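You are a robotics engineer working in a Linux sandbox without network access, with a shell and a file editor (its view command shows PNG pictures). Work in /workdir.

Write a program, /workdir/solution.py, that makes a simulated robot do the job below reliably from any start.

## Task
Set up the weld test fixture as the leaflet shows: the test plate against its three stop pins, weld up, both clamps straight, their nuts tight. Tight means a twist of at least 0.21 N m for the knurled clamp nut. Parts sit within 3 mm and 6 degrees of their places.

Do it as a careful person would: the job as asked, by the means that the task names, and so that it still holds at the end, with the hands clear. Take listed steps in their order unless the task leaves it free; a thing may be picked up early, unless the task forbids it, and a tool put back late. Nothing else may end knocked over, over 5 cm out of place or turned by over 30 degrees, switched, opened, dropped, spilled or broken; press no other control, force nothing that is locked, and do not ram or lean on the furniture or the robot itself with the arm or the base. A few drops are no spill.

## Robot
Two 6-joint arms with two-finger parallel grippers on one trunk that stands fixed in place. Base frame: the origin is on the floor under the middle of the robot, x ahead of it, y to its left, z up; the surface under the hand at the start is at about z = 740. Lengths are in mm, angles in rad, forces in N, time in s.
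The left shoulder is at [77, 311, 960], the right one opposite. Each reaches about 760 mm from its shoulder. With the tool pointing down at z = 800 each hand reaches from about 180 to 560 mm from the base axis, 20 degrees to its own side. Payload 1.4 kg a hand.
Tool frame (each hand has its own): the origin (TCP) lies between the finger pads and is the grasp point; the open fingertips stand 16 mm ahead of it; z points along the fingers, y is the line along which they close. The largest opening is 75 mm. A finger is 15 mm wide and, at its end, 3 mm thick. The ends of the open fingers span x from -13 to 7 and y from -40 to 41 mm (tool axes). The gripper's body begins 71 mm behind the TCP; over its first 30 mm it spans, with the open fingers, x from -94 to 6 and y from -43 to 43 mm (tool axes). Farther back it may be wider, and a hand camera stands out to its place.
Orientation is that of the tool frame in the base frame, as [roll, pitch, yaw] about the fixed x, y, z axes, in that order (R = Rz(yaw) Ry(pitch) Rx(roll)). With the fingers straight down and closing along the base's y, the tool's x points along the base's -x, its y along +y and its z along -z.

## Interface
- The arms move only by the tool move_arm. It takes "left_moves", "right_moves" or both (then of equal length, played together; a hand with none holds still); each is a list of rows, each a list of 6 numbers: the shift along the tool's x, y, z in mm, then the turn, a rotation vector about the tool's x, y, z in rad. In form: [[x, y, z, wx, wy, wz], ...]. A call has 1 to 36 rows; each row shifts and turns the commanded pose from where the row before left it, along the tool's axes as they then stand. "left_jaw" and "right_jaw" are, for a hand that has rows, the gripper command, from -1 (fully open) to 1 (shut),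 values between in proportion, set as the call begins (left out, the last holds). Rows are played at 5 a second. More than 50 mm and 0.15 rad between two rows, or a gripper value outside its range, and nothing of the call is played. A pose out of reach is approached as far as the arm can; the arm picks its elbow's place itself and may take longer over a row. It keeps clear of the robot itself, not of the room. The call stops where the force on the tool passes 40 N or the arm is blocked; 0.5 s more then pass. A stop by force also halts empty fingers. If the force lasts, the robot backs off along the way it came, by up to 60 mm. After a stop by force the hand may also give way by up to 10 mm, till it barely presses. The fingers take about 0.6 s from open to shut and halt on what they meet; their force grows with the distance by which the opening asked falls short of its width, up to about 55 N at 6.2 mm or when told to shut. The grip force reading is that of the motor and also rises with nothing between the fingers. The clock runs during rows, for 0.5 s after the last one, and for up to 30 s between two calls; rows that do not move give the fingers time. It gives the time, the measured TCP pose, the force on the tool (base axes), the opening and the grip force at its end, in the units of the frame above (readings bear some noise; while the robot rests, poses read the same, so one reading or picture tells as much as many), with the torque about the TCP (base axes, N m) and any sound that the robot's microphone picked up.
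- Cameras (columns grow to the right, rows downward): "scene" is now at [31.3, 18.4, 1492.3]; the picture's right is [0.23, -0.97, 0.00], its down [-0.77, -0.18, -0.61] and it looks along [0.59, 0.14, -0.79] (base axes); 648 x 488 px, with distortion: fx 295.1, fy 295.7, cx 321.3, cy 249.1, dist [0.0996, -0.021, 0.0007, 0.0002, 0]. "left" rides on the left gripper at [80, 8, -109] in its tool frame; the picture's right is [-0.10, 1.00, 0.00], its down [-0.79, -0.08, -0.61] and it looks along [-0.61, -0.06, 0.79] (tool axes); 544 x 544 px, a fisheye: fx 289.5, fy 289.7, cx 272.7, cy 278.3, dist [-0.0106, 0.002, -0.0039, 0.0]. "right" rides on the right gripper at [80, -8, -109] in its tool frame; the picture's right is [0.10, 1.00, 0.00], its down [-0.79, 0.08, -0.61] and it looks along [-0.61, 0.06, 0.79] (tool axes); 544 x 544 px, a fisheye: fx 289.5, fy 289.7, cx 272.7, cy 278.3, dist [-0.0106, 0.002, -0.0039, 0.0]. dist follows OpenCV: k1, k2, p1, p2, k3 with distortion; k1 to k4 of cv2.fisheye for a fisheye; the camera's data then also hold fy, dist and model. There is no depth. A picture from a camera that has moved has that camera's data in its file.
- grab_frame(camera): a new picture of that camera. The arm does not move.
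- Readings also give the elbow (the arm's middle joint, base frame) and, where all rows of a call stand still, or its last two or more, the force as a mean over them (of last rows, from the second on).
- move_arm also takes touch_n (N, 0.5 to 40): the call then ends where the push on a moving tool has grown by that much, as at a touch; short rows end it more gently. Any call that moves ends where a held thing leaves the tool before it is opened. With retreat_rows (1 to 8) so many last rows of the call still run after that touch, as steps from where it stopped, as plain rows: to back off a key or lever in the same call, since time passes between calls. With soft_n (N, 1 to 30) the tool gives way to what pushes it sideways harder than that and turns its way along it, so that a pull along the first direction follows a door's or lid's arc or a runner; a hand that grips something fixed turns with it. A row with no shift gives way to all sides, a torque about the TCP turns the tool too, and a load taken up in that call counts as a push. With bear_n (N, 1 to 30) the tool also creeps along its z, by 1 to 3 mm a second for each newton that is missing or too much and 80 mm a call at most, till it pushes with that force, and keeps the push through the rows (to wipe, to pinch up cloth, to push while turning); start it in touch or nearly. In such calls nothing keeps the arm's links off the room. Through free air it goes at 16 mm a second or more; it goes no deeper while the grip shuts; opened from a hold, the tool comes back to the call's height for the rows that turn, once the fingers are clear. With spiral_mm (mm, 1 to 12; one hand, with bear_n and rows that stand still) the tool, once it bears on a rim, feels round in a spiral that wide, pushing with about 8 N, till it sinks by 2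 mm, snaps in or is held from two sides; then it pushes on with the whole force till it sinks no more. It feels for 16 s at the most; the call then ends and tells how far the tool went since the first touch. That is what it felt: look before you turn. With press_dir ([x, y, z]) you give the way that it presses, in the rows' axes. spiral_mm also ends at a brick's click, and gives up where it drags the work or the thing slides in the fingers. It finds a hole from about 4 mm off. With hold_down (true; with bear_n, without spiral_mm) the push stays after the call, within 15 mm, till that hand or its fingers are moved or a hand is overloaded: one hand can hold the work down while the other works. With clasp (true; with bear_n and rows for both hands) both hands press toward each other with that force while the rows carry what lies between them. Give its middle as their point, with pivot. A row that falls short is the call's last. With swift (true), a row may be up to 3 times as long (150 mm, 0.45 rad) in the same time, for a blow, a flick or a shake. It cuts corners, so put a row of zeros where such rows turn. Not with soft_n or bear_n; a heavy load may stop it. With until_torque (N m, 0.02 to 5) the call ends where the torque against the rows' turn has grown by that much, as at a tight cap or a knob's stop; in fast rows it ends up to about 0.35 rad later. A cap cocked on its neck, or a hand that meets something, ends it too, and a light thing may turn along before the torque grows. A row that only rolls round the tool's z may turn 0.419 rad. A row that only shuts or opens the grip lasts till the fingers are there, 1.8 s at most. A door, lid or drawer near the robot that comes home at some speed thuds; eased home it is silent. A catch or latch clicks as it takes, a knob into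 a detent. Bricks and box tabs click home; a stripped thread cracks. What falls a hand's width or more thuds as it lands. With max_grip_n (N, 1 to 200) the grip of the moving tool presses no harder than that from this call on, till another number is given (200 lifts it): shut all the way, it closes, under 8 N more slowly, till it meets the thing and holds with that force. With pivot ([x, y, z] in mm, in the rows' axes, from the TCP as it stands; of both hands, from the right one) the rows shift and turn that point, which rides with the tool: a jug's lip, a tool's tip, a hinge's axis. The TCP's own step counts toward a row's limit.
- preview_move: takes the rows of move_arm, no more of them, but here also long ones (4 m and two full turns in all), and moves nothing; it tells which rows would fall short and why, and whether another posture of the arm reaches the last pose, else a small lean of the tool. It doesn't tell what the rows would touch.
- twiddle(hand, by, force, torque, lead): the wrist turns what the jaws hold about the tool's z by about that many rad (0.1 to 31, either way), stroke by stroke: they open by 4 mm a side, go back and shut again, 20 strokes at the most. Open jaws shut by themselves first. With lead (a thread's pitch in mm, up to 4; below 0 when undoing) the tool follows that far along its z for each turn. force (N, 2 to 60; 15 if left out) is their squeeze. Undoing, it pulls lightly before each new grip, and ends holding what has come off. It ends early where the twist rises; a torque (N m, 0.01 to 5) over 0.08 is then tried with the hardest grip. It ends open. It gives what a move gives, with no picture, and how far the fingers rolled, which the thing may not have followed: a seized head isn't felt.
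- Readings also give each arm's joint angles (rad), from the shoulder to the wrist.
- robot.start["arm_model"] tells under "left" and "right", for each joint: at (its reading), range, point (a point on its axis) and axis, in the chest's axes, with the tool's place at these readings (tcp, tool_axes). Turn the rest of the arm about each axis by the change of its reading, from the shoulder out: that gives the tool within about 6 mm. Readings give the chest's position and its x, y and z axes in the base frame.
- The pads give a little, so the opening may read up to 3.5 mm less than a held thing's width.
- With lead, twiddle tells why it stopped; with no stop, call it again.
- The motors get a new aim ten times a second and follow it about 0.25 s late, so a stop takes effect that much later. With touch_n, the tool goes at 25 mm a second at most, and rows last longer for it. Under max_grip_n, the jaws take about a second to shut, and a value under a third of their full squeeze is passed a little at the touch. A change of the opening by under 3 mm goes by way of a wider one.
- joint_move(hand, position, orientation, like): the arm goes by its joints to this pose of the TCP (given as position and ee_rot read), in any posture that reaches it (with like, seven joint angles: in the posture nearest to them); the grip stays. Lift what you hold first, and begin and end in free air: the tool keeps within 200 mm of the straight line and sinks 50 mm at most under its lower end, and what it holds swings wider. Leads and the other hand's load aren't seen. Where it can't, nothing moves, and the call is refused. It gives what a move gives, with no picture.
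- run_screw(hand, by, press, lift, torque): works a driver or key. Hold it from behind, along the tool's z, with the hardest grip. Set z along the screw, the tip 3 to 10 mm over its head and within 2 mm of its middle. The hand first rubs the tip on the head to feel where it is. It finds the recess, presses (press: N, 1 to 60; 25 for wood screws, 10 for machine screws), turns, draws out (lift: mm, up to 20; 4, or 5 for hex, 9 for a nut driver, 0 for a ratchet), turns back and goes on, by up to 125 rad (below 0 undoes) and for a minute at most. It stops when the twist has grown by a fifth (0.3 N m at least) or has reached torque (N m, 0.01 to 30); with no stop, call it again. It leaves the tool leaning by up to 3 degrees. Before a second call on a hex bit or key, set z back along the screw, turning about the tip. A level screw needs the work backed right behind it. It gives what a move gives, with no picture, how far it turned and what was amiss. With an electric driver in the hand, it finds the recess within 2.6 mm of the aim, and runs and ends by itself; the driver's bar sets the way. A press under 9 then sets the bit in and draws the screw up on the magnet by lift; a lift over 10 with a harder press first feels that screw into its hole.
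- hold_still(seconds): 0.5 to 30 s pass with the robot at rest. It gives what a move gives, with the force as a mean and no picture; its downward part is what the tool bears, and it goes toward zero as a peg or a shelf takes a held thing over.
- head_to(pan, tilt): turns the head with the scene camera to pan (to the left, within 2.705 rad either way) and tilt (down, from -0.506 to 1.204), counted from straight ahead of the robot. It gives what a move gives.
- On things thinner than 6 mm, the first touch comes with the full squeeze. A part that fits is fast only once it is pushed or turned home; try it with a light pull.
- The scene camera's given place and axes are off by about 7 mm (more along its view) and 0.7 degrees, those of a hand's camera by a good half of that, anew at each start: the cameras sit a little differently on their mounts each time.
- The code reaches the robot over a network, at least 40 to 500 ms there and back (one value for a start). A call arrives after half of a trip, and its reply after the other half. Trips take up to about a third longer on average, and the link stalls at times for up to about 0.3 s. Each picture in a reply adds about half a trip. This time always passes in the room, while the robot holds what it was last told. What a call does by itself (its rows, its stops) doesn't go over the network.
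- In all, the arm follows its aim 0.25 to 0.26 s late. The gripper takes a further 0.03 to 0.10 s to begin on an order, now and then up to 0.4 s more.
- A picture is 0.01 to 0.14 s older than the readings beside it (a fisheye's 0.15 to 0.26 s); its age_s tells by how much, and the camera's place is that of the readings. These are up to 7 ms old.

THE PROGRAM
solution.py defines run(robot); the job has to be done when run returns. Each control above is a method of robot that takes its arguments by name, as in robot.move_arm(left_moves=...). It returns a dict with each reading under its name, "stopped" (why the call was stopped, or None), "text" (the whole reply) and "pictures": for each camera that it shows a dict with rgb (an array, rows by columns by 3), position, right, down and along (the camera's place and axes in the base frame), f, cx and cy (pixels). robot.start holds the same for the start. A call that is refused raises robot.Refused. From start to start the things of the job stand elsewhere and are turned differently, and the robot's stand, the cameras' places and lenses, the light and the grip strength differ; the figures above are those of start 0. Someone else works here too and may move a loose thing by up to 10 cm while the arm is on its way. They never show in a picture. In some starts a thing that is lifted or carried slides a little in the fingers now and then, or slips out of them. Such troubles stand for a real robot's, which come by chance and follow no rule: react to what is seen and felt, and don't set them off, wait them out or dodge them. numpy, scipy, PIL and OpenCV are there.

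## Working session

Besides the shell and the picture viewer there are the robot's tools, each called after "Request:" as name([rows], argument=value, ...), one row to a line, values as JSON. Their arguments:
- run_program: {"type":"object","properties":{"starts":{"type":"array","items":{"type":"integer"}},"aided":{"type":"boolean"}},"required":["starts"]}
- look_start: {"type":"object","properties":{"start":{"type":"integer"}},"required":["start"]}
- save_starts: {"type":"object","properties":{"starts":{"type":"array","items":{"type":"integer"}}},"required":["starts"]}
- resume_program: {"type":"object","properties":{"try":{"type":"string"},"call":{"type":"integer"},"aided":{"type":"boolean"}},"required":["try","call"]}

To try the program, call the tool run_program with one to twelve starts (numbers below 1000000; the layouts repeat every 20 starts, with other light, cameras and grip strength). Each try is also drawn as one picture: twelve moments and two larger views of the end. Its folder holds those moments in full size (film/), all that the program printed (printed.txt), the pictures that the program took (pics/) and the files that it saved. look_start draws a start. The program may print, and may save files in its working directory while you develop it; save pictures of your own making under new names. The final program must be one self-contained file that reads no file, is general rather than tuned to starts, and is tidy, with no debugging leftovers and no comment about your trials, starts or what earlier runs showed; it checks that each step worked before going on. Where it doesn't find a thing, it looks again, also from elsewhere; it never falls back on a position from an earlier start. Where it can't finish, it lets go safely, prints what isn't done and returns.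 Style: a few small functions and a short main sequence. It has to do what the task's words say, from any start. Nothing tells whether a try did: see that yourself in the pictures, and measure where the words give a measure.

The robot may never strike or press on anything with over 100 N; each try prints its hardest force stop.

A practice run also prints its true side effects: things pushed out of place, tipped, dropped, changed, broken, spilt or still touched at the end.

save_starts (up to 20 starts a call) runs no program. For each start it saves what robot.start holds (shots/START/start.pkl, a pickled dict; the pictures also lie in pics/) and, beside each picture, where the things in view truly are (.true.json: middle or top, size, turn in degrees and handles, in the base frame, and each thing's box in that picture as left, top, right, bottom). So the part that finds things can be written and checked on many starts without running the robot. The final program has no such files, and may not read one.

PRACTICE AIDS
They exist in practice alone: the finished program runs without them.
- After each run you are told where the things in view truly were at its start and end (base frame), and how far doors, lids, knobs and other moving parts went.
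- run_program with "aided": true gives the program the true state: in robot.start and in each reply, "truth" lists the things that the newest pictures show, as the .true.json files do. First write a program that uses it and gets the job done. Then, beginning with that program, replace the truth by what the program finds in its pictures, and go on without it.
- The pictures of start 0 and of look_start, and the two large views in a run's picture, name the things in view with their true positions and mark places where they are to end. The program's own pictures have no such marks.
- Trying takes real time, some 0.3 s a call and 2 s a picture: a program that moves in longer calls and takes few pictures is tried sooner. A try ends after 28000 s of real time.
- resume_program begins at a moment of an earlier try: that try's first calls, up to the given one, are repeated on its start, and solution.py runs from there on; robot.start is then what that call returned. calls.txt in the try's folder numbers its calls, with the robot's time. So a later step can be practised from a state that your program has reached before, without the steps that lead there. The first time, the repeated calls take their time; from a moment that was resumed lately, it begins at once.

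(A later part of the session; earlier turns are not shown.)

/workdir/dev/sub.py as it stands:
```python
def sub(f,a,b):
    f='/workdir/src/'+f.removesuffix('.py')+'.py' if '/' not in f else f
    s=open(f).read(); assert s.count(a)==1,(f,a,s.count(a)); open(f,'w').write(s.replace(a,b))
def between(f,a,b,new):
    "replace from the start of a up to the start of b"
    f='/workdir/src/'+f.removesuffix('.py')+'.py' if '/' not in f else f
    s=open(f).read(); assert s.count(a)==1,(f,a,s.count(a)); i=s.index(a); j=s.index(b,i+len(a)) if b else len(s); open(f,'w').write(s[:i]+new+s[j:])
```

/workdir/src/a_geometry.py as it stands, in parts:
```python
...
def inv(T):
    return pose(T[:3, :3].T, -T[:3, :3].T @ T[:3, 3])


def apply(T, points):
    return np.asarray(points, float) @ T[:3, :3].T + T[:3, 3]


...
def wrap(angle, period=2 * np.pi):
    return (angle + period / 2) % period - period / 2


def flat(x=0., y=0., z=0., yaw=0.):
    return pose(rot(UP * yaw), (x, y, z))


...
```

```bash
cd /workdir && cat src/c_vision.py src/d_arm.py
```

```text
# ---------------------------------------------------------------- fitting shapes to pictures

class View:
    """One picture with its lens and the camera's pose T."""

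    def __init__(self, picture):
        self.rgb = picture["rgb"].astype(np.float32)
        self.focal = np.array([picture["f"], picture.get("fy", picture["f"])])
        self.centre = np.array([picture["cx"], picture["cy"]])
        self.fisheye = picture.get("model") == "fisheye"
        dist = list(picture.get("dist", [0] * 5))
        self.bend = (dist if self.fisheye else [dist[0], dist[1], dist[4]])[::-1] + [1]
        axes = np.array([picture["right"], picture["down"], picture["along"]]).T
        self.T = pose(rot(rotvec(axes)), picture["position"])
        self.hands, self.anchored = [], False

    @property
    def eye(self):
        return self.T[:3, 3]

    def project(self, points):
        local = apply(inv(self.T), points)
        off = norm(local[..., :2]) + 1e-9
        t = np.arctan2(off, local[..., 2])
        t = np.minimum(t, 1.5) if self.fisheye else np.tan(np.minimum(t, 1.1))
        return local[..., :2] * (t * np.polyval(self.bend, t * t) / off)[..., None] * self.focal + self.centre

    def rays(self, pixels):
        bent = (np.asarray(pixels, float) - self.centre) / self.focal
        t = norm(bent)
        for _ in range(6):
            t = norm(bent) / np.polyval(self.bend, t * t)
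        t = (t if self.fisheye else np.arctan(t))[..., None]
        return np.concatenate([unit(bent) * np.sin(t), np.cos(t)], -1) @ self.T[:3, :3].T

    def shows(self, pixels, border=4):
        inside = np.all((pixels > border) & (pixels < np.array(self.rgb.shape[1::-1]) - 1 - border), -1)
        return inside & (norm((pixels - self.centre) / self.focal) < (1.02 if self.fisheye else 9))

    def colours(self, pixels):
        return cv2.remap(self.rgb, pixels.astype(np.float32), None, cv2.INTER_CUBIC, borderMode=cv2.BORDER_REPLICATE)


def cast(eye, rays, bodies):
    """Depth and paint of what each ray meets first."""
    depth, paint = np.full(len(rays), np.inf), np.full(len(rays), PAINT["bench"])
    for body in bodies:
        local_eye, local_rays = apply(inv(body.T), eye), rays @ body.T[:3, :3]
        for solid in body.solids + body.patches:
            reach, face = solid.hit(local_eye, local_rays, body.T[2, :3], 1.5 * (body.kind == "hand"))
            paint = np.where(reach < depth, face, paint)
            depth = np.minimum(depth, reach)
    return depth, paint


class Edges:
    """The visible edge points of some bodies, and how edge-like the picture is across each."""
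    STEP = .5

    def __init__(self, view, bodies, scene, span):
        points, directions = map(np.vstack, zip(*(b.edges(view.eye) for b in bodies)))
        scene = list(dict.fromkeys([*bodies, *scene, *view.hands]))
        pixels, sight = view.project(points), points - view.eye
        keep = view.shows(pixels) & (cast(view.eye, unit(sight), scene)[0] > norm(sight) - 1.5)
        points, pixels = points[keep], pixels[keep]
        tangents = view.project(points + directions[keep]) - pixels
        normals = unit(tangents)[:, ::-1] * (1, -1)
        before, after = (cast(view.eye, view.rays(pixels + s * normals), scene)[1] for s in (-1.2, 1.2))
        keep = (before != after) & (np.maximum(before, after) < PAINT["hand"])
        self.view, self.points, self.pixels, self.normals = view, points[keep], pixels[keep], normals[keep]
        self.before, self.after = before[keep], after[keep]
        self.weights = np.minimum(norm(tangents[keep]) / 1.2, 1) * np.where(self.before // 2 == self.after // 2, .4, 1)
        self.offsets = np.arange(-span, span + .1, self.STEP)
        self.score = self.strength = np.zeros((0, len(self.offsets)))
        if keep.any():
            self.rate()

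    def rate(self):
        """Scores each offset by its contrast and by how well the colours on both sides fit."""
        offsets = np.arange(self.offsets[0] - 2, self.offsets[-1] + 2.1, self.STEP)
        line = self.pixels[:, None] + offsets[:, None] * self.normals[:, None]
        sideways = (self.normals[:, ::-1] * (1, -1))[:, None]
        profile = np.mean([self.view.colours(line + s * sideways) for s in (-1.5, -.5, .5, 1.5)], 0).clip(0)
        self.strength = norm(gaussian_filter1d(profile, 1.3, axis=1, order=1))[:, 4:-4] / self.STEP
        logs, palette = np.log(profile + 10), np.log(PALETTE + 10)
        wanted = (palette[self.after] - palette[self.before])[:, None]
        miss = logs[:, 8:] - logs[:, :-8] - wanted
        tint, wanted_tint = (norm(v - v.mean(-1, keepdims=True)) for v in (miss, wanted))
        light = .3 + np.abs(wanted.mean(-1)) * np.where(miss.mean(-1) * wanted.mean(-1) > 0, 1.2, .3) + .4 * wanted_tint
        fit = np.exp(-.5 * (miss.mean(-1) / light) ** 2 - .5 * (tint / (.09 + .4 * wanted_tint + .06 * np.abs(wanted.mean(-1)))) ** 2)
        contrast = self.strength / (profile[:, 4:-4].mean(-1) + 40)
        peak = self.strength >= maximum_filter1d(self.strength, 5, axis=1)
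        peak[:, [0, -1]] = False
        self.score = peak * fit * contrast ** 2 / (contrast ** 2 + .05 ** 2)

    def slopes(self, T):
        """How far each edge moves across itself for a twist along the axes of T."""
        moved = (apply(nudged(T, twist * 1e-4) @ inv(T), self.points) for twist in np.eye(6))
        return np.stack([np.sum((self.view.project(m) - self.pixels) * self.normals, 1) for m in moved], 1) * 1e4


def search(score, weights, offsets, slopes, centre, spread):
    """Coarse search for the twist that lays the most edge points on edges of the picture."""
    random, rows = np.random.default_rng(0), np.arange(len(score))
    best, seeds = centre, centre[None]
    for scale in (1.2, .6, .3, .15, .07):
        blur = max(np.sqrt(np.mean(np.sum((slopes * spread) ** 2, 1))) * scale * .3, .7) / Edges.STEP
        field = np.max([np.roll(score, k, 1) * np.exp(-.5 * (k / blur) ** 2)
                        for k in range(-int(2.5 * blur), int(2.5 * blur) + 1)], 0)
        twists = seeds[random.integers(len(seeds), size=700)] + random.normal(size=(700, 6)) * spread * scale
        twists[0] = best
        columns = np.round((twists @ slopes.T - offsets[0]) / Edges.STEP).astype(int)
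        merit = (field[rows, columns.clip(0, len(offsets) - 1)] * (columns >= 0) * (columns < len(offsets))) @ weights
        seeds = twists[np.argsort(.2 * np.sum(((twists - centre) / spread) ** 2, 1) - merit)[:8]]
        best = seeds[0]
    return best


def settle(score, strength, weights, offsets, slopes, twist, centre, spread):
    """Robust least squares on the nearest edges: the twist, its information and each point's agreement."""
    rows = np.arange(len(score))
    for width in (1.5, 1., .7, .5, .5):
        expected = slopes @ twist
        column = np.argmax(score * np.exp(-.5 * ((offsets - expected[:, None]) / (1.5 * width)) ** 2), 1)
        column = column.clip(1, len(offsets) - 2)
        a, b, c = (strength[rows, column + k] for k in (-1, 0, 1))
        found = offsets[column] + Edges.STEP * np.clip((c - a) / (2 * np.maximum(2 * b - a - c, 1e-6)), -.5, .5)
        trust = weights * score[rows, column] / (1 + ((found - expected) / width) ** 2) ** 2 / .4 ** 2
        information = slopes.T @ (slopes * trust[:, None])
        twist = np.linalg.solve(information + np.diag(spread ** -2.), slopes.T @ (trust * found) + centre / spread ** 2)
    return twist, information, (np.abs(found - slopes @ twist) < 1.) & (score[rows, column] > .2)


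class Fit:
    """Moves the bodies, or with of_camera the one view and its hand, until edges and pictures agree."""

    def __init__(self, views, bodies, scene, spread, of_camera=False, frame=None):
        movers = [views[0], *views[0].hands[:1]] if of_camera else bodies
        prior = frame = movers[-1].T if frame is None else frame
        links, spread = [inv(frame) @ m.T for m in movers], np.maximum(spread, 1e-5)
        self.share, self.count, self.information = 0., 0., np.zeros((6, 6))
        reach = np.max(spread[:3]) + np.max(spread[3:]) * (150 if of_camera else 30)
        nearest = max(min(norm(v.eye - frame[:3, 3]) for v in views), 100)
        for first, span in ((True, int(np.clip(800 * reach / nearest, 5, 45))), (False, 4), (False, 3)):
            sets = [Edges(view, bodies, scene, span) for view in views]
            score, strength, weights = (np.concatenate([getattr(e, name) for e in sets])
                                        for name in ("score", "strength", "weights"))
            if len(weights) < 6:
                break
            slopes = np.vstack([e.slopes(frame) for e in sets]) * (-1 if of_camera else 1)
            centre, offsets = twist_between(frame, prior), sets[0].offsets
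            twist = search(score, weights, offsets, slopes, centre, spread) if first else np.zeros(6)
            twist, self.information, agree = settle(score, strength, weights, offsets, slopes, twist, centre, spread)
            frame = nudged(frame, twist)
            for mover, link in zip(movers, links):
                mover.T = frame @ link
            self.count, self.share = weights @ agree, weights @ agree / weights.sum()
            #D self.sets, self.agree = sets, agree
        self.change = twist_between(prior, frame)
        #D fitted(self, views, bodies, of_camera)


# ---------------------------------------------------------------- arm kinematics

JOINT_RANGE = np.array([(-2.58, 3.02), (-1.53, 2.05), (.24, 3.05), (-1.53, 1.53), (.04, 3.10), (-2.05, 2.05)])
UPPER_ARM, FOREARM, ELBOW_STRAIGHT, WRIST_LINK = 264., 252.2, .2402, 74.
WRIST_TO_TOOL = np.array([44., 0., 166.4])
FLIP = np.diag([-1., 1, -1])


def forward(q, sign):
    """Tool poses, and the places of elbow, wrist pitch joint, wrist and wrist motor, for joint angles."""
    q = np.moveaxis(np.asarray(q), -1, 0)
    out = np.stack([np.cos(q[0]), -sign * np.sin(q[0]), 0 * q[0]], -1)
    pitch = q[1] + q[2] + q[3]

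    def link(length, angle):
        return length * (np.sin(angle)[..., None] * out + np.cos(angle)[..., None] * UP)

    elbow = (60, 300 * sign, 960) + 20 * out + link(UPPER_ARM, q[1])
    knuckle = elbow + link(FOREARM, q[1] + q[2] - ELBOW_STRAIGHT)
    wrist = knuckle + link(WRIST_LINK, pitch)
    R = (Rotation.from_euler("ZYX", np.stack([-sign * q[0], pitch - np.pi, sign * (q[4] - np.pi / 2)], -1))
         * Rotation.from_rotvec(sign * q[5][..., None] * UP)).as_matrix() @ FLIP
    return pose(R, wrist + R @ WRIST_TO_TOOL), (elbow, knuckle, wrist, wrist + link(75, pitch - np.pi / 2))


def inverse(T, sign, offsets=0.):
    """Joint angles for tool poses, and how far (rad) they stay from limits and full stretch."""
    R = T[..., :3, :3]
    wrist = T[..., :3, 3] - R @ WRIST_TO_TOOL - (60, 300 * sign, 960)
    heading = np.arctan2(wrist[..., 1], wrist[..., 0])
    rest = (Rotation.from_rotvec(-heading[..., None] * UP) * Rotation.from_matrix(R @ FLIP)).as_matrix()
    pitch = np.arctan2(rest[..., 0, 2], rest[..., 2, 2]) + np.pi
    swing, roll = -np.arcsin(rest[..., 1, 2].clip(-1, 1)), np.arctan2(rest[..., 1, 0], rest[..., 1, 1])
    x, z = norm(wrist[..., :2]) - 20 - WRIST_LINK * np.sin(pitch), wrist[..., 2] - WRIST_LINK * np.cos(pitch)
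    cosine = (x * x + z * z - UPPER_ARM ** 2 - FOREARM ** 2) / (2 * UPPER_ARM * FOREARM)
    bend = np.arccos(cosine.clip(-1, 1))
    lift = np.arctan2(x, z) - np.arctan2(FOREARM * np.sin(bend), UPPER_ARM + FOREARM * np.cos(bend))
    elbow = bend + ELBOW_STRAIGHT
    q = np.stack([-sign * heading, lift, elbow, pitch - lift - elbow, sign * swing + np.pi / 2, sign * roll], -1) - offsets
    spare = np.minimum(q - JOINT_RANGE[:, 0], JOINT_RANGE[:, 1] - q) - (.1, .1, .3, .08, .15, .08)
    return q, spare.min(-1) - np.maximum(cosine - 1, 0) * 10


class Calibration:
    """Kalman filter for how the true tool pose differs from the one that the motors report.

    Its state holds joint offsets, shift and lean of the arm's base, sag under weight, a tool offset, a drift that
    fades as the arm moves, and for the first joint, which no weight preloads, the backlash and where it stands in it.
    """
    OFFSET, SHIFT, LEAN, SAG, TOOL, DRIFT = (slice(*ends) for ends in itertools.pairwise((0, 6, 9, 11, 16, 22, 28)))
    BACKLASH, SLACK = 28, 29
    DRIFT_SIZE = np.array([.7, .7, .7, .002, .002, .002])

    def __init__(self, sign):
        self.sign, self.state = sign, np.zeros(30)
        self.state[self.SAG], self.state[self.BACKLASH] = (-.003, -.003, -.003, -.008, -.002), .0025
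        self.cov = np.diag(np.r_[.015, .015, .015, .05, .03, .02, 10, 10, 8, .008, .008, .001, .003, .003, .004, .001,
                                 2, 2, 2.5, [.006] * 3, self.DRIFT_SIZE, .0006, .002] ** 2)

    def joint_errors(self, q, state):
        heights = forward(q + np.eye(7, 6, -1) * 1e-3, self.sign)[0][:, 2] @ (-44, 0, -110, 1)
        levers, sag = (heights[1:] - heights[0]) * 10, state[self.SAG]
        errors = state[self.OFFSET] + np.r_[state[self.SLACK], sag[:4] * levers[1:5], 0]
        errors[4] += sag[4] * np.tanh(levers[4] / .05)
        return errors

    def base(self, state):
        """The base's shift is counted so that joint offsets cancel in the middle of the workspace."""
        middle = np.array([.2, .6, 1.4, .9, 1.57, .2])
        read, true = forward([middle, middle + state[self.OFFSET]], self.sign)[0][:, :3, 3]
        return turned(pose(p=state[self.SHIFT] + read - true), np.r_[state[self.LEAN], 0], read)

    def true_pose(self, reading, change=0.):
        state, q = self.state + change, inverse(reading, self.sign)[0]
        T = forward(q + self.joint_errors(q + state[self.OFFSET], state), self.sign)[0]
        return nudged(self.base(state) @ T, state[self.TOOL] + state[self.DRIFT])

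    def joints_for(self, T):
        bare = inv(self.base(self.state)) @ T @ inv(nudged(np.eye(4), self.state[self.TOOL] + self.state[self.DRIFT]))
        return inverse(bare, self.sign, self.state[self.OFFSET])

    def commands_for(self, start, poses):
        """Commands that take up the backlash where the first joint must turn, and else rest in its middle."""
        commands, yaw = [], self.joints_for(start)[0][0]
        for q in self.joints_for(np.array(poses))[0]:
            way = np.sign(q[0] - yaw) * (abs(q[0] - yaw) > .0007)
            yaw, links = q[0] if way else yaw, q + self.state[self.OFFSET]
            motors = links - self.joint_errors(links, self.state)
            motors[0] = q[0] + way * self.state[self.BACKLASH]
            commands.append(forward(motors, self.sign)[0])
        return commands

    def moved(self, distance, yaw_steps):
        keep = np.exp(-.02 - distance / 100)
        change, noise = np.eye(30), np.zeros(30)
        change[self.DRIFT] *= keep
        noise[self.DRIFT] = self.DRIFT_SIZE * np.sqrt(1 - keep ** 2)
        slack, backlash = self.state[[self.SLACK, self.BACKLASH]]
        noise[self.SLACK] = .0004
        for step in yaw_steps:
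            slack -= step
            if abs(slack) > backlash:
                side, noise[self.SLACK] = (.2 * np.sign(step), .002) if abs(step) > .012 else (np.sign(slack), .0005)
                slack, change[self.SLACK] = side * backlash, side * change[self.BACKLASH]
        self.state, self.cov = change @ self.state, change @ self.cov @ change.T + np.diag(noise ** 2)
        self.state[self.SLACK] = slack

    def slopes(self, reading):
        T = self.true_pose(reading)
        return np.stack([twist_between(T, self.true_pose(reading, d)) for d in np.eye(30) * 1e-4], 1) * 1e4

    def spread(self, reading):
        H = self.slopes(reading)
        return np.sqrt(np.diag(H @ self.cov @ H.T))

    def observe(self, reading, seen, information):
        H = self.slopes(reading)
        noise = np.linalg.inv(information + np.diag([1e-3] * 3 + [10] * 3)) + np.diag([.1] * 3 + [.0005] * 3) ** 2
        gain = self.cov @ H.T @ np.linalg.inv(H @ self.cov @ H.T + noise)
        self.state = self.state + gain @ twist_between(self.true_pose(reading), seen)
        self.cov = self.cov - gain @ H @ self.cov


# ---------------------------------------------------------------- one arm

STILL = [0.] * 6


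def rows_between(A, B, step, turn, sign):
    """Rows for move_arm that lead straight from pose A to pose B, slowly where the elbow has much to do."""
    twist, elbow = twist_between(A, B), np.ptp(inverse(np.array([A, B]), sign)[0][:, 2])
    n = int(max(norm(twist[:3]) / step, 220 * elbow / step, norm(twist[3:]) / turn)) + 1
    return [(np.r_[rot(-twist[3:] * i / n) @ twist[:3], twist[3:]] / n).tolist() for i in range(n)]


class Arm:
    """An arm with its gripper and camera. T is the best estimate of the true tool pose."""

    def __init__(self, robot, side):
        self.robot, self.side, self.sign = robot, side, 1 if side == "left" else -1
        self.calibration, self.shoulder = Calibration(self.sign), np.array([60, 300 * self.sign, 960])
        self.held = self.grip = self.least_opening = self.other = None
        self.take(robot.start)
        self.estimate()
        self.command, self.free_moves, self.settled = self.reading, 0, True
        self.given_mount = self.mount = inv(self.reading) @ View(robot.start["pictures"][side]).T

    def take(self, reply):
        self.reading = pose(Rotation.from_euler("xyz", reply[self.side + "_ee_rot"]).as_matrix(),
                            reply[self.side + "_position"])
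        self.force, self.torque = (np.array(reply[self.side + name]) for name in ("_ft_force", "_ft_torque"))
        self.opening, self.stopped = reply[self.side + "_grip_width"], reply["stopped"]

    def estimate(self):
        self.T = self.calibration.true_pose(self.reading)
        if self.held:
            self.held.T = self.T @ self.grip

    def carry(self, view):
        """Sets a view of this hand's camera where the arm now holds it."""
        self.estimate()
        view.T, view.hands = self.T @ self.mount, [self.body(), self.other.body()]
        return view

    def load(self):
        return apply(self.grip, self.held.outline()) if self.held else None

    def play(self, rows, opening=None, **options):
        """Plays rows from the commanded pose on, and keeps track of that pose."""
        if opening is not None:
            options[self.side + "_jaw"] = float(np.clip(1 - opening / 37.5, -1, 1))
        for start in range(0, len(rows), 36):
            batch, before, self.settled = rows[start:start + 36], self.reading, False
            path = list(itertools.accumulate(np.array(batch), nudged, initial=self.command))
            self.take(self.robot.move_arm(**{self.side + "_moves": batch}, **options))
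            self.command = self.reading if self.stopped else path[-1]
            yaws = inverse(np.array([before, *([] if self.stopped else path[1:-1]), self.reading]), self.sign)[0][:, 0]
            self.calibration.moved(sum(norm(row[:3]) + 150 * norm(row[3:]) for row in batch), np.diff(yaws))
            self.estimate()
            if self.stopped:
                self.free_moves = 0
                break
        if self.held and self.opening < self.least_opening:
            part, self.held = self.held, None
            raise Lost(part)

    def move(self, *poses, step=30., turn=.13, wait=0, rest=0, free=True, **options):
        """Goes straight through true tool poses. In free air the reading corrects the remembered command."""
        aims = [self.command] + self.calibration.commands_for(self.T, poses)
        rows = [row for a, b in itertools.pairwise(aims) for row in rows_between(a, b, step, turn, self.sign)]
        self.play([STILL] * wait + rows + [STILL] * rest, **options)
        if free:
            self.free_moves += 1
            miss = twist_between(self.command, self.reading)
            self.command = nudged(self.command, miss * (.7 if norm(miss[:3]) > 7 else 1 / min(self.free_moves + 1, 15)))

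    def follow(self, path):
        """Goes along closely spaced poses, skipping those that a row can span, and slows down at the end."""
        kept = [path[0]]
        for here, ahead in itertools.pairwise(path[1:]):
            twist = twist_between(kept[-1], ahead)
            if norm(twist[:3]) > 25 or norm(twist[3:]) > .11:
                kept.append(here)
        last = twist_between(kept[-1], path[-1])
        self.move(*kept[1:], *(nudged(kept[-1], last * s) for s in (.65, 1)), rest=1)

    def reach(self, T, within=1., tries=3, **options):
        """Moves, then corrects until the soft joints have truly got there."""
        for _ in range(tries):
            self.move(T, **options)
            if norm((apply(self.T, PINCH) - apply(T, PINCH)) * (1, 1, .6)) < within or self.stopped:
                break

    def set_jaws(self, opening, rows=3, **options):
        self.play([STILL] * rows, opening, **options)

    def body(self, T=None):
        """The hand and forearm as solids, for hiding things in pictures and for keeping clear of them."""
        T = self.T if T is None else T
        elbow, knuckle, wrist, motor = (apply(inv(T), p) for p in forward(inverse(T, self.sign)[0], self.sign)[1])
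        half = max(self.opening / 2 + 34, 45)
        lens, behind = apply(self.mount, [(0, 0, -.5), (0, 0, -22)])
        return Body("hand", [*fingers(self.opening), prism(rectangle(-94, 8, -half, half), -72, -52, "hand"),
                             prism(rectangle(-94, 6, -45, 45), -101, -72, "hand"),
                             prism(circle(33, -44, 0, 8), -200, -101, "hand"),
                             beam(lens - 2 * self.mount[:3, 2], behind, 11), beam(behind, np.array([-20., 0, -125]), 5),
                             beam(elbow, knuckle, 40), beam(knuckle, wrist, 48),
                             beam(wrist, 1.45 * motor - .45 * wrist, 40)], T=T)

    def spheres(self, tools, opening):
        """Centres (for each tool pose), radii and wanted clearances of spheres that cover the hand and forearm."""
        rows = []
        for z in (14, 9, 4, -2, -9, -17, -26, -36, -46, -56):
            far, inner, outer = (np.interp(-z, [-f[0] for f in FINGER], [f[i] for f in FINGER]) for i in (1, 2, 3))
            r = min((outer - inner) / 2, 6)
            rows += [(x, side * (opening / 2 + y), z, r) for side in (1, -1)
                     for x in np.linspace(far + r, 6.5 - r, int((6.5 - far) / (5 + r)) + 2)
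                     for y in np.linspace(inner + r, outer - r, int((outer - inner) / 12.1) + 1)]
        half = max(opening / 2 + 24, 35)
        rows += [(x, y, -62, 11) for x in np.linspace(-84, -2, 6) for y in np.linspace(-half, half, 8)]
        rows += [(x, y, -86, 16) for x in np.linspace(-79, -9, 4) for y in np.linspace(-30, 30, 4)]
        rows += [(-44, 0, z, 33) for z in (-115, -140, -166)]
        camera = apply(self.mount, list(itertools.product((-5.5, 5.5), (-5.5, 5.5), (-4, -15))))
        rows += [(*c, 5.5) for c in camera] + [(*c, 7) for c in np.linspace(camera.mean(0), (-20, 0, -125), 10)]
        rows = np.array(rows)
        elbow, knuckle, wrist, motor = forward(inverse(tools, self.sign)[0], self.sign)[1]
        links = np.stack([motor, knuckle, (knuckle + wrist) / 2, .75 * knuckle + .25 * elbow, (knuckle + elbow) / 2], 1)
        centres = np.concatenate([rows[:, :3] @ tools[:, :3, :3].transpose(0, 2, 1) + tools[:, None, :3, 3], links], 1)
        return centres, np.r_[rows[:, 3], [48] * 5], np.r_[np.minimum(1 + .08 * (14 - rows[:, 2]), 10), [15] * 5]
```

```bash
cd /workdir && cat src/e_finding.py src/f_cell.py src/g_survey.py; cat tmp/t5.py; cat dev/env.py; ls dev tmp | head -80
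```

```text
# ---------------------------------------------------------------- finding things

def in_work_area(points):
    return (np.abs(points[..., 0] - 530) < 290) & (np.abs(points[..., 1]) < 520) & (points[..., 2] < BENCH_Z + 75)


def surface_points(view, rays, depth):
    return view.eye + rays * np.minimum(depth, (BENCH_Z - view.eye[2]) / np.minimum(rays[:, 2], -1e-3))[:, None]


class Evidence:
    """For each paint, how much better it explains each pixel than the known scene does."""

    def __init__(self, view, scene, grounds=("bench", "base", "hole", "label", "black", "wood", "bore", "rust", "weld", "red")):
        self.view, self.scene, self.stride = view, [*scene, *view.hands], 2 if view.fisheye else 1
        rgb = (cv2.GaussianBlur(view.rgb, (3, 3), 0) if view.fisheye else view.rgb)[::self.stride, ::self.stride]
        shape = rgb.shape[:2]
        pixels = np.stack(np.mgrid[:shape[0], :shape[1]][::-1], -1).reshape(-1, 2) * self.stride
        rays = view.rays(pixels)
        depth, paint = cast(view.eye, rays, self.scene)
        points = surface_points(view, rays, depth)
        usable = view.shows(pixels) & (paint < PAINT["hand"])
        area = usable & in_work_area(points) & np.isin(paint - paint % 2, [PAINT[name] for name in grounds])
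        self.rays, self.points = rays.reshape(*shape, 3), points.reshape(*shape, 3)
        self.depth, self.usable, self.area, paint = (a.reshape(shape) for a in (depth, usable, area, paint))
        bare = self.area & (paint == PAINT["bench"])
        self.logs = np.log(rgb * PALETTE[PAINT["bench"]] / (np.median(rgb[bare], 0) + 1 if bare.any() else 80) + 8)
        self.known = np.maximum(self.likelihood(PAINT["bench"]), -.5)
        for p in np.unique(paint):
            near = cv2.dilate((paint == p).astype(np.uint8), np.ones((3, 3))) > 0
            self.known[near] = np.maximum(self.known[near], self.likelihood(p, near))
        self.maps = {}

    def likelihood(self, paint, where=slice(None)):
        usual = np.log(PALETTE[paint] + 8)
        miss = self.logs[where] - usual
        light = miss.mean(-1)
        tint = .028 + .8 / np.exp(usual.mean()) + .14 * norm(usual - usual.mean()) * (paint != PAINT["bench"])
        shade = np.where(light < 0, .7 if paint == PAINT["bench"] else .45, .42 if paint % 2 else .33)
        return -.5 * (light / shade) ** 2 - 4 * np.log1p((norm(miss - light[..., None]) / tint) ** 2 / 8) - 2 * np.log(tint)

    def gain(self, paint):
        if paint not in self.maps:
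            self.maps[paint] = (np.tanh((self.likelihood(paint) - self.known) / 3) * self.usable).astype(np.float32)
        return self.maps[paint]

    def match(self, body, slack):
        """Best total and mean gain of the body's picture within some mm of its pose, and that pose."""
        middle, pixels = body.middle, self.view.project(apply(body.T, np.vstack([s.corners for s in body.solids])))
        pad = int(slack * self.view.focal[0] / max(norm(middle - self.view.eye), 100) / self.stride) + 1
        (x0, y0), (x1, y1) = np.clip(np.array([pixels.min(0), pixels.max(0) + 3]) / self.stride, 0, self.depth.shape[::-1]).astype(int)
        if x1 <= x0 or y1 <= y0:
            return 0., 0., body.T
        depth, paint = (a.reshape(y1 - y0, -1) for a in cast(self.view.eye, self.rays[y0:y1, x0:x1].reshape(-1, 3), [body]))
        seen = (depth < self.depth[y0:y1, x0:x1] + slack) & self.usable[y0:y1, x0:x1]
        total = -1e-4 * norm(np.mgrid[-pad:pad + 1, -pad:pad + 1].T)
        for p in np.unique(paint[seen]):
            total += cv2.matchTemplate(np.pad(self.gain(p), pad)[y0:y1 + 2 * pad, x0:x1 + 2 * pad],
                                       (seen & (paint == p)).astype(np.float32), cv2.TM_CCORR)
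        shift = (np.array(np.unravel_index(total.argmax(), total.shape))[::-1] - pad) * self.stride
        ray = self.view.rays(self.view.project(middle) + shift)
        found = self.view.eye + ray * (middle[2] - self.view.eye[2]) / min(ray[2], -.05)
        return total.max(), total.max() / max(seen.sum(), .6 * np.isfinite(depth).sum(), 1), shifted(body.T, (found - middle) * (1, 1, 0))

    def spots(self, body, count):
        """Places on the grounds where the body's main colour gathers."""
        solid = body.solids[0]
        scale = self.view.focal[0] / np.median(norm(self.points[self.area] - self.view.eye)) / self.stride
        heat = np.maximum(self.gain(solid.paint), self.gain(solid.paint + 1)).clip(0) * self.area
        size = max(.35 * solid.radius * scale, 1.2)
        heat = cv2.GaussianBlur(heat, (0, 0), size) - cv2.GaussianBlur(np.maximum(heat, .6 * (self.known < 3)), (0, 0), 3 * size)
        for _ in range(count):
            y, x = np.unravel_index(heat.argmax(), heat.shape)
            if heat[y, x] > .04:
                yield self.points[y, x]
            cv2.circle(heat, (int(x), int(y)), int(3 * size) + 1, 0., -1)

    def find(self, body, rests):
        """Looks for the body, in any of some resting poses, all over the picture; gives the best quality and pose."""
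        results, before = [(0., None)], body.T
        for spot in self.spots(body, 7):
            matches, ray = [], unit(spot - self.view.eye)
            for rest in rests:
                middle = apply(rest, body.solids[0].middle)
                body.T = shifted(rest, spot + (ray * middle[2] / ray[2] - middle) * (1, 1, 0))
                matches.append(self.match(body, 4 + .5 * body.solids[0].radius))
            body.T = best_of(matches)[2]
            _, gain, body.T = self.match(body, 4)
            if gain > best_of(results)[0]:
                fit = Fit([self.view], [body], self.scene, np.array([3, 3, 0, 0, 0, .08]), frame=pose(p=body.T[:3, 3]))
                if fit.count > 4 and in_work_area(body.T[:3, 3]) and gap(body.middle, self.scene) > 1:
                    results.append((self.match(body, 1)[1] * fit.share, body.T))
        body.T = before
        #D note("  find", body.kind, [("%.2f" % q, T[:2, 3].round()) for q, T in results[1:]])
        return best_of(results)


def meeting_point(eyes, points):
    """Where the lines of sight from some eyes through some points come nearest to each other."""
    across = [np.eye(3) - .998 * np.outer(ray, ray) for ray in unit(np.subtract(points, eyes))]
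    return np.linalg.solve(sum(across), sum(a @ p for a, p in zip(across, points)))


def pin_down(views, scene, body, rests):
    """Finds how a body lies or leans near its present place, from two views; gives the quality of the match."""
    evidence, random = [Evidence(view, scene) for view in views], np.random.default_rng(0)
    solid, start, may_sink = body.solids[0], body.middle, 14 if body.kind == "shield" else 2

    def tried(R, point, slack):
        body.T = pose(R, point - R @ solid.middle)
        totals, _, poses = zip(*(e.match(body, slack) for e in evidence))
        point = meeting_point([view.eye for view in views], [apply(T, solid.middle) for T in poses])
        outline = (solid.points[::3] - solid.middle) @ R.T + point
        room = min(outline[:, 2].min() - BENCH_Z + 2, gap(outline, scene) + may_sink)
        return sum(totals) / (1 + (max(-room, room - 16, 0) / (5 + 2 * slack)) ** 2), R, point

    def refined(R, point, boldness):
        for turn, slack in ((.4, 9), (.25, 5), (.15, 3), (.15, 3), (.08, 2), (.04, 1)):
            turns = [np.zeros(3), *random.normal(size=(14 * boldness, 3)) * turn]
            merit, R, point = best_of(tried(rot(t) @ R, point, slack) for t in turns)
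        body.T = pose(R, point - R @ solid.middle)
        for spread in (2.5, 1.2):
            fit = Fit(views, [body], scene, np.repeat([spread, .7 * spread / solid.radius], 3), frame=pose(p=point))
        quality = (fit.count > 12) * fit.share * np.mean([e.match(body, 1)[1] for e in evidence])
        return merit * fit.share * (1 - .08 * boldness), quality, body.T

    seeds = sorted((tried(rest[:3, :3], start, 10 + .4 * solid.radius) for rest in rests), key=lambda seed: -seed[0])
    _, quality, body.T = best_of(refined(R, point, boldness) for _, R, point in seeds[:6] for boldness in (0, 1))
    #D note("  pin down", body.kind, "%.2f" % quality, body.middle, body.T[:3, 2] * 100)
    return quality


# ---------------------------------------------------------------- seeing and moving in the work cell

def line(A, B, step=12., turn=.1):
    """Poses along the straight way from A to B."""
    twist = twist_between(A, B)
    n = int(max(norm(twist[:3]) / step, norm(twist[3:]) / turn)) + 1
    return np.array([nudged(A, twist * s) for s in np.linspace(0, 1, n + 1)])


def raised(T, height):
    return shifted(T, UP * height)


class Cell:
    """The robot and what it knows of the things on the bench."""

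    def __init__(self, robot):
        self.robot = robot
        self.arms = self.left, self.right = Arm(robot, "left"), Arm(robot, "right")
        self.left.other, self.right.other = self.right, self.left
        self.fixture = make("fixture")
        self.things, self.placed, self.calibrated = [make("trunk", np.eye(4))], [], False
        self.displaced = {}  # where things stood before the work shifted them

    def without(self, *bodies):
        return [b for b in self.things if b not in bodies]

    def scene_picture(self, pan=0.):
        self.robot.head_to(pan=pan, tilt=.95)
        view = View(self.robot.grab_frame(camera="scene")["pictures"]["scene"])
        if self.fixture in self.things:
            self.anchor(view, np.array([12, 12, 3, .002, .002, .012]), self.fixture.T)
        view.hands = [arm.body() for arm in self.arms]
        return view

    def picture(self, arm):
        if not (arm.settled and arm.other.settled):
            reply = self.robot.hold_still(seconds=.5)
            for each in self.arms:
                each.take(reply)
                each.estimate()
                each.settled = True
        view = View(self.robot.grab_frame(camera=arm.side)["pictures"][arm.side])
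        arm.reading = view.T @ inv(arm.given_mount)
        return arm.carry(view)

    def anchor(self, view, spread, frame=None):
        """Corrects the view's pose by the fixture, if that shows well."""
        before = view.T
        fit = Fit([view], [self.fixture], self.things, spread, of_camera=True, frame=frame)
        if fit.share > .5 and fit.count > 40:
            return fit
        view.T = before
        return None

    def look(self, arm):
        """A hand picture; where it shows the fixture, it also calibrates the arm."""
        view = self.picture(arm)
        fit = self.anchor(view, 1.3 * arm.calibration.spread(arm.reading))
        #D was = arm.T
        if fit:
            arm.calibration.observe(arm.reading, view.T @ inv(arm.mount), fit.information)
        view.anchored = bool(fit)
        #D arm.estimate(); note("  look", arm.side, bool(fit) and "%.2f/%d" % (fit.share, fit.count), tw(was, arm.T))
        return arm.carry(view)

    def clearance(self, arm, tools, opening, things, load=None, floor=BENCH_Z):
        """For each tool pose, the room in mm between each bit of the hand or its load and the things or bench."""
        centres, radii, wanted = arm.spheres(tools, opening)
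        radii = radii + wanted
        if load is not None:
            centres = np.concatenate([centres, load @ tools[:, :3, :3].transpose(0, 2, 1) + tools[:, None, :3, 3]], 1)
            radii = np.r_[radii, np.zeros(len(load))]
        room = np.minimum(centres[..., 2] - floor - radii, 25)
        radii = np.broadcast_to(radii, room.shape)
        for body in things:
            local = apply(inv(body.T), centres)
            for solid in body.solids:
                near = norm(local - solid.middle) < solid.radius + radii + room
                room[near] = np.minimum(room[near], solid.distance(local[near]) - radii[near] - 12 * (body.kind == "hand"))
        return room

    def route(self, arm, goal, height):
        """Up to a height, drawn in as far as reach demands, across by the joints, and down to the goal."""
        def top(T):
            inward = unit((arm.shoulder - apply(T, -WRIST_TO_TOOL)) * (1, 1, 0))
            poses = shifted(raised(T, max(height - T[2, 3], 0)), np.outer(range(0, 150, 5), inward))
            return poses[np.minimum(arm.calibration.joints_for(poses)[1], min(arm.calibration.joints_for(T)[1], 0)).argmax()]

        start = arm.calibration.true_pose(arm.command)
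        tops = top(start), top(goal)
        joints = inverse(np.array(tops), arm.sign)[0]
        across = forward(np.linspace(*joints, int(np.abs(joints[1] - joints[0]).max() / .03) + 2), arm.sign)[0]
        return np.concatenate([line(start, tops[0]), across, line(tops[1], goal)])

    def ready_jaws(self, arm, opening):
        """Lifts the hand until nothing is in the fingers' way, and sets their opening."""
        tools = shifted(arm.T, np.outer(range(0, 90, 10), UP))
        room = np.min([self.clearance(arm, tools, width, self.things).min(1) for width in np.linspace(arm.opening, opening, 6)], 0)
        level = np.minimum(room, 4).argmax()
        if level:
            arm.move(tools[level], step=15)
        arm.set_jaws(opening, 2)

    def travel(self, arm, goal, opening=None, make_way=True):
        """Moves by the lowest way that keeps clear of everything; the other arm makes way or is avoided."""
        if opening is not None and abs(opening - arm.opening) > 2:
            self.ready_jaws(arm, opening)
        things, best = self.without(arm.held) + ([] if make_way else [arm.other.body()]), (-np.inf, None)
        for height in (0, 810, 830, 855, 880, 920, 970, 1030):
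            path = self.route(arm, goal, height)
            room = self.clearance(arm, path, arm.opening, things, arm.load()).min(1)
            gone = np.r_[0, np.cumsum(norm(np.diff(path[:, :2, 3], axis=0)))]
            wanted = np.minimum(np.minimum(room[0] + .3 * gone, room[-1] + .3 * (gone[-1] - gone)) - 4, 15)
            spare = arm.calibration.joints_for(path)[1]
            merit = min((room - wanted).min(), 100 * (spare.min() - min(spare[0], spare[-1], 0) + .08))
            best = best_of([best, (merit, path)])
            if merit >= 0:
                break
        #D note("  travel", arm.side, goal[:3, 3], "top %.0f" % best[1][:, 2, 3].max(), "merit %.1f" % best[0])
        if best[0] < -14:
            raise Trouble(f"no free way for the {arm.side} arm")
        if make_way and self.clearance(arm, best[1], arm.opening, [arm.other.body()], arm.load(), floor=0).min() < 8:
            self.park(arm.other)
        arm.follow(best[1])
        if arm.stopped:
            raise Trouble(f"the {arm.side} arm was stopped on its way")

    def park(self, arm):
        goal = aimed((260, 460 * arm.sign, 990), 0, 0)
        if norm(arm.T[:3, 3] - goal[:3, 3]) > 40:
            self.travel(arm, goal, make_way=False)

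    def calibrate(self, arm):
        """Learns where the camera sits by the fingers, and where the arm is by the fixture."""
        views, side = [], arm.sign
        for place, heading, tilt in (((-200, 220, 170), -45, 10), ((-90, 150, 130), -45, 30), ((-130, 50, 130), -10, 35),
                                     ((-40, 170, 130), -60, 50), ((-230, 120, 120), -30, 20), ((-150, 300, 130), -60, 15)):
            self.travel(arm, aimed(apply(self.fixture.T, np.multiply(place, (1, side, 1))), side * heading * DEG, tilt * DEG), 75)
            views.append(self.look(arm))
        if sum(view.anchored for view in views) < 3:
            raise Trouble(f"the {arm.side} camera does not find the fixture")

    def find_mount(self, arm):
        """Fits the open fingers to the hand's own pictures of the bare bench."""
        views = []
        for y in (440, 360):
            self.travel(arm, aimed((330, y * arm.sign, 920), 0, -15 * DEG), 75)
            views.append(self.picture(arm))
            views[-1].T, views[-1].hands = arm.given_mount, []
        model = Body("fingers", fingers(arm.opening, "black"), T=np.eye(4))
        fit = Fit(views, [model], [], np.array([5, 5, 5, .007, .007, .007]), frame=arm.given_mount)
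        #D note("mount", arm.side, "%.2f" % fit.share, fit.change * U6)
        if fit.share > .4:
            arm.mount = inv(model.T) @ arm.given_mount


# ---------------------------------------------------------------- the survey

def spun(rest, span, step=10):
    return [flat(yaw=a * DEG) @ rest for a in range(-span // 2, span // 2, step)]


RESTS = dict(fixture=spun(flat(z=BLOCK), 80), shield=spun(flat(z=8), 180), rack=spun(flat(z=BLOCK), 180),
             plate=spun(flat(), 180), clamp=spun(flat(), 360), nut=[flat()], washer=[flat()])
QUALITY = dict(fixture=.3, plate=.3, clamp=.3, shield=.17, rack=.17, nut=.15, washer=.15)


def overviews(cell):
    """Pictures of the bench from the head, then from the hands."""
    for arm in cell.arms:
        cell.park(arm)
    for pan in (0, -.3, .3):
        yield cell.scene_picture(pan)
    for y, x in itertools.product((-260, 0, 260), (400, 620)) if cell.calibrated else ():
        yield look_closely(cell, patch_of((x, y, BENCH_Z), 130))


def together(cell, body):
    """The body and, if it is a holder or sits in one, all else that moves with it; the holder comes last."""
    holder = body.holder or body
    return [b for b in cell.things if b.holder is holder] + [holder]


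def find_leaflet(view, fixture):
    """The leaflet leans behind the fixture, where its white margin stands out most from all around it."""
    board, light = make("leaflet"), cv2.GaussianBlur(np.log(view.rgb.min(-1) + 20), (3, 3), 0)
    corners, middle = board.solids[0].corners[[0, 3, 7, 4]], board.solids[0].middle
    rim = along_edges(corners, np.roll(corners, -1, 0), 20)[0] - middle
    poses = fixture.T @ np.array([flat(x, y, -BLOCK, yaw * DEG)
                                  for x, y, yaw in itertools.product(range(100, 270, 6), range(-180, 181, 6), range(-9, 10, 3))])
    inside, outside = (cv2.remap(light, view.project(np.einsum("nij,pj->npi", poses[:, :3, :3], middle + rim * size)
                                                     + poses[:, None, :3, 3]).astype(np.float32), None, cv2.INTER_LINEAR)
                       for size in (.96, 1.04))
    board.T = poses[np.tanh(2 * (inside - outside)).sum(1).argmax()]
    #D note("  leaflet", tw(fixture.T, board.T))
    return board


def enter(cell, view, body):
    """Enters a newly found thing among the known ones, and with it what stands behind, under or in it."""
    cell.things.append(body)
    if body.kind == "fixture":
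        cell.things.append(find_leaflet(view, body))
    if body.kind == "shield":
        body.holder = make("stand", raised(body.T, 14))
        cell.things.append(body.holder)
    if body.kind == "rack":
        evidence = Evidence(view, cell.things)
        for hole in RACK_HOLES:
            pegs = [make(kind, body.T @ flat(*hole)) for kind in PEGS]
            cell.things.append(max(pegs, key=lambda peg: evidence.match(peg, 2)[1]))
            cell.things[-1].holder = body


def relocate(cell, body, T):
    """Gives a known thing, and all that moves with it, a new place."""
    members = together(cell, body)
    turn = wrap(yaw_of(T) - yaw_of(body.T), np.pi if len(members) > 1 else 2 * np.pi)
    motion = flat(*T[:3, 3], turn) @ pose(p=-body.T[:3, 3])
    #D note("  MOVED", body.kind, tw(body.T, motion @ body.T))
    for member in members:
        member.T = motion @ member.T


def locate(cell, bodies):
    """Finds things that stand on the bench, from as many viewpoints as it takes."""
    for view in overviews(cell):
        for body in list(bodies):
            unknown = [member for b in bodies for member in together(cell, b)]
            quality, T = Evidence(view, cell.without(*unknown), grounds=["bench"]).find(body, RESTS[body.kind])
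            if quality < QUALITY[body.kind]:
                continue
            bodies.remove(body)
            if body in cell.things:
                relocate(cell, body, T)
            else:
                body.T = T
                enter(cell, view, body)
        if not bodies:
            return
    raise Trouble("not found: " + ", ".join(body.kind for body in bodies))


def survey(cell):
    locate(cell, [cell.fixture])
    for arm in cell.arms:
        cell.find_mount(arm)
        cell.calibrate(arm)
        cell.park(arm)
    cell.calibrated = True
    locate(cell, [make(kind) for kind in ("shield", "rack", "plate", "clamp", "clamp", "nut", "nut", "washer", "washer")])


def find_moved(cell, *ignored):
    """Looks over the bench, and finds those loose things anew that have left their places."""
    loose = [b for b in cell.without(cell.fixture, *cell.placed, *ignored) if b.kind in RESTS]
    evidence = Evidence(next(overviews(cell)), cell.without(*(m for b in loose for m in together(cell, b))))
    #D note("  presence", [(b.kind, "%.2f" % evidence.match(b, 6)[1]) for b in loose])
    gone = [b for b in loose if evidence.match(b, 6)[1] < 1.4 * QUALITY[b.kind]]
    if gone:
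        with contextlib.suppress(Trouble):  # each is looked for more closely when its turn comes
            locate(cell, gone)


import sys,time; sys.path.insert(0,'/workdir/dev')
from env import *
def lying(part,mid,ax):
    ax=unit(np.array(ax,float)); R=Rotation.align_vectors([ax],[UP])[0].as_matrix(); part.T=pose(R,np.array(mid)-R@part.solids[0].middle)
CASES=[('012_start38','nut',None,None),('012_start25','plate',None,None),('012_start36','plate',None,None),
('011_start10','pin',(572.4,149.3,746.8),(89.5,-44.5,0)),('011_start29','pin',(573.2,143.5,747.),(-90.6,-42.3,0)),('011_start17','button',(515.3,176,748.9),(31.5,94.9,0)),
('011_start12','post',(602.2,-92.3,771.),(77.9,62.6,0)),('011_start12','post',(587.6,-76.5,770.7),(-47.8,87.9,0)),('011_start16','pin',(563.9,60.1,769.),(98.9,14.6,0)),('011_start23','button',(582.8,101.3,771.2),(74.5,66.7,0)),('011_start22','washer',(629.4,-186.9,744),(0,0,1))]
for run,kind,mid,ax in CASES[int(sys.argv[1])::2]:
    cell=cp(run); part=next(b for b in cell.without(*cell.placed) if b.kind==kind); part.holder=None
    if mid: lying(part,mid,ax)
    t0=time.time(); sq=taking(cell,part,part.T)[1].min(); e,arm,tool,op=best_of(rough_holds(cell,part)); t1=time.time()
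    print(run,kind,'square %.1f rough %.1f'%(sq,-e),arm.side,ht(tool),'%.0f'%op,'%.0fs'%(t1-t0))
    def fake(cell,part,*a): c,arm,tool=plan_push(cell,part,*a); print('     push cost %.1f'%c,arm.side,ht(tool))
    G['push']=fake; shove(cell,part,1e9); print('     after %.1f'%taking(cell,part,part.T)[1].min(),'%.0fs'%(time.time()-t1))
"""from env import * : current dev build as globals; cp(run,call) restores a cell"""
import sys,glob,base64,os; sys.path.insert(0,'/workdir'); sys.path.insert(0,'/workdir/dev')
import build as _b
G={'__name__':'sol'}; exec(_b.build(['dev']),G); G['_D'].update(replay=True,log=sys.stdout)
globals().update({k:v for k,v in G.items() if not k.startswith('__')})
def cps(run): return sorted(glob.glob(f'/workdir/runs/{run}/cp*.pkl'))
def cp(run,i=-1): return restore(None,base64.b64encode(open(cps(run)[i],'rb').read()))[0]
dev:
arm0.py
base.py
cases.py
drop.py
env.py
fake.py
head.py
mont.py
pics.py
replay.py
sub.py

tmp:
a.png
b.png
ba.pkl
ba.py
board.py
cal.pkl
calls.py
case.log
cases
cmd.py
col.py
e1.py
e2.py
e3.py
e4.py
e5.py
e6.py
e7.py
exp1.py
exp2.py
exp_play.py
fake.log
fing.py
fing2.py
fp
fx.py
g.py
kin.py
looks.py
looks_006_start0.pkl
looks_006_start2.pkl
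looks_006_start9.pkl
o1
o1.txt
o2
o2.txt
op.py
pal.py
parts.py
play.py
play2.py
play3.py
play4.py
poses.pkl
reach.py
reach2.py
refine.py
replay.log
rs.sh
t1.py
t2.py
t3.py
t4.py
t5.py
tfind.py
tlost.py
track.py
ts.py
tsurvey.py
wide.py
```

```bash
cd /workdir && export OMP_NUM_THREADS=1 OPENBLAS_NUM_THREADS=1 && python3 - <<'E'
import sys; sys.path.insert(0,'dev')
from sub import *
between('ii_dislodging','        frame = flat(*part.middle, heading) @ flat(-setback * radius)','            rise, tilt = grid',
'''        frame = flat(*part.middle, heading) @ flat(-setback * radius)
        local = apply(inv(frame), corners)
        between = local[np.abs(local[:, 0]) < np.abs(local[:, 0]).min() + 8]
        high, middle, width = between.max(0), (between.min(0) + between.max(0)) / 2, np.ptp(between[:, 1])
        if width < 71 and abs(skew) < .7 and abs(wrap(heading)) < 2.2:
''')
E
sed -n 1,20p src/ii_dislodging.py; (python3 tmp/t5.py 0 > tmp/o1.txt 2>&1 & python3 tmp/t5.py 1 > tmp/o2.txt 2>&1; wait); cat tmp/o1.txt tmp/o2.txt
```

```text
# ---------------------------------------------------------------- parts that lie awkwardly

def rough_holds(cell, part):
    """Ways of getting the fingers around a part, squarely or not: minus the effort, arm, tool pose and opening."""
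    is_round, things, radius = part.kind in ROUND, cell.without(part), part.solids[0].radius
    axis, corners = part.T[:3, 2 * is_round], apply(part.T, np.vstack([s.points for s in part.solids]))
    for turn, setback in grid(np.arange(0, 360, 6) * DEG, (-.35, 0, .35) if is_round else (0, .35, .7)).T:
        heading, skew = np.arctan2(axis[1], axis[0]) + turn, wrap(turn, np.pi / (1 + is_round)) * norm(axis[:2])
        frame = flat(*part.middle, heading) @ flat(-setback * radius)
        local = apply(inv(frame), corners)
        between = local[np.abs(local[:, 0]) < np.abs(local[:, 0]).min() + 8]
        high, middle, width = between.max(0), (between.min(0) + between.max(0)) / 2, np.ptp(between[:, 1])
        if width < 71 and abs(skew) < .7 and abs(wrap(heading)) < 2.2:
            rise, tilt = grid((-1, max(high[2] - middle[2] - 6, 0)), np.arange(6, 61, 3) * DEG)
            tools, opening = pinching(apply(frame, middle * (0, 1, 1) + np.outer(rise, UP)), heading, tilt), min(width + 8, 75)
            for arm in cell.arms:
                cost = np.max([effort(cell, arm, tools, w, things) for w in (opening, min(width, WIDTH[part.kind]))], 0) + rise / 4
                yield -cost.min() - (skew / .25) ** 2 - 3 * abs(setback), arm, tools[cost.argmin()], opening


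012_start38 nut square 64.0 rough 13.2 right [ 679 -233  754] h-1 t33 41 1s
0   shove -188.93323289530127 (array([-15.5,   4.2,  10. ]), np.float64(6.021385919380437), 12) [11.6 -3.1  0.   0.   0.   0. ]
     push cost 552.3 right [-10   1  -4] h-3 t36
     after 22.4 16s
012_start36 plate square inf rough 10.5 left [677 316 745] h-54 t51 59 0s
0   shove -3.570958673142611 (array([ 34.1, -26. ,  10. ]), np.float64(5.759586531581287), 48) [ 14.8 -15.2   0.   -0.    0.   38.5]
     push cost 3.2 left [-9  4 -5] h-18 t42
     after 2.3 4s
011_start29 pin square 134.9 rough 4.2 left [578 149 748] h-77 t36 44 3s
0   shove -8.003185086778831 (array([ 1.8,  3.2, 23.3]), np.float64(0.2617993877991494), 48) [46.4 12.4  0.   0.   0.   0. ]
     push cost 10.2 left [-10   4  -3] h-33 t30
     after 17.3 7s
011_start12 post square 122.7 rough 6.6 left [600 -96 770] h-27 t60 48 2s
0   shove -3.568713601803155 (array([ 5.1, -7.8, 11.6]), np.float64(2.0943951023931953), 12) [-6.  10.4  0.  -0.  -0.   0. ]
     push cost 4.7 right [ 0 -9 -5] h72 t48
     after 3.0 7s
011_start16 pin square 20.7 rough 5.4 right [558  57 768] h74 t51 44 3s
0   shove -3.7392446163850512 (array([ -2.6,  -3.1, -11.8]), np.float64(0.2617993877991494), 12) [11.6  3.1  0.   0.   0.   0. ]
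     push cost 2.7 right [-9 -4 -5] h27 t48
     after 7.1 6s
011_start22 washer square 36.3 rough 16.8 right [ 626 -184  744] h-36 t45 30 2s
0   shove -9.606610845420278 (array([ 7.8,  7.8, 10. ]), np.float64(3.9269908169872414), 12) [-8.5 -8.5  0.   0.   0.   0. ]
     push cost 13.4 right [-1  9 -5] h-27 t42
     after 25.6 17s
012_start25 plate square inf rough 9.6 left [625 416 745] h-42 t51 59 0s
0   shove -3.373800185770106 (array([ 34.5, -25.9,  10. ]), np.float64(6.021385919380437), 48) [17.9 -9.6  0.   0.  -0.  38.7]
     push cost 2.9 left [-10   1  -5] h-3 t42
     after 1.8 4s
011_start10 pin square 27.1 rough 6.6 left [575 148 747] h-26 t18 22 3s
0   shove -3.2604050019371655 (array([-5.6, -4.4, -1.4]), np.float64(0.0), 24) [24.  0.  0.  0.  0.  0.]
     push cost 3.7 left [-11  -2  -2] h12 t24
     after 2.1 3s
011_start17 button square 80.5 rough 0.6 left [511 171 748] h-18 t6 34 4s
0   shove -10.165527721744867 (array([-2.7, -0.1, 14.6]), np.float64(4.71238898038469), 24) [  0. -24.   0.   0.   0.   0.]
     push cost 22.0 left [ 3 11 -2] h-114 t24
     after 5.9 9s
011_start12 post square 28.9 rough 4.8 right [588 -82 773] h17 t27 48 2s
0   shove -3.9669854546941323 (array([  1. ,  -0.6, -12.1]), np.float64(2.0943951023931953), 12) [-6.  10.4  0.   0.   0.   0. ]
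     push cost 6.1 right [ 0 -9 -6] h72 t54
     after 2.8 5s
011_start23 button square 8.6 rough 2.2 right [580  98 770] h48 t57 27 3s
0   shove -2.4142577484742684 (array([ 5.4, -7.7,  5. ]), np.float64(2.0943951023931953), 12) [-6.  10.4  0.   0.  -0.   0. ]
     push cost 3.6 right [ 0 -9 -5] h72 t48
     after 0.5 7s
```

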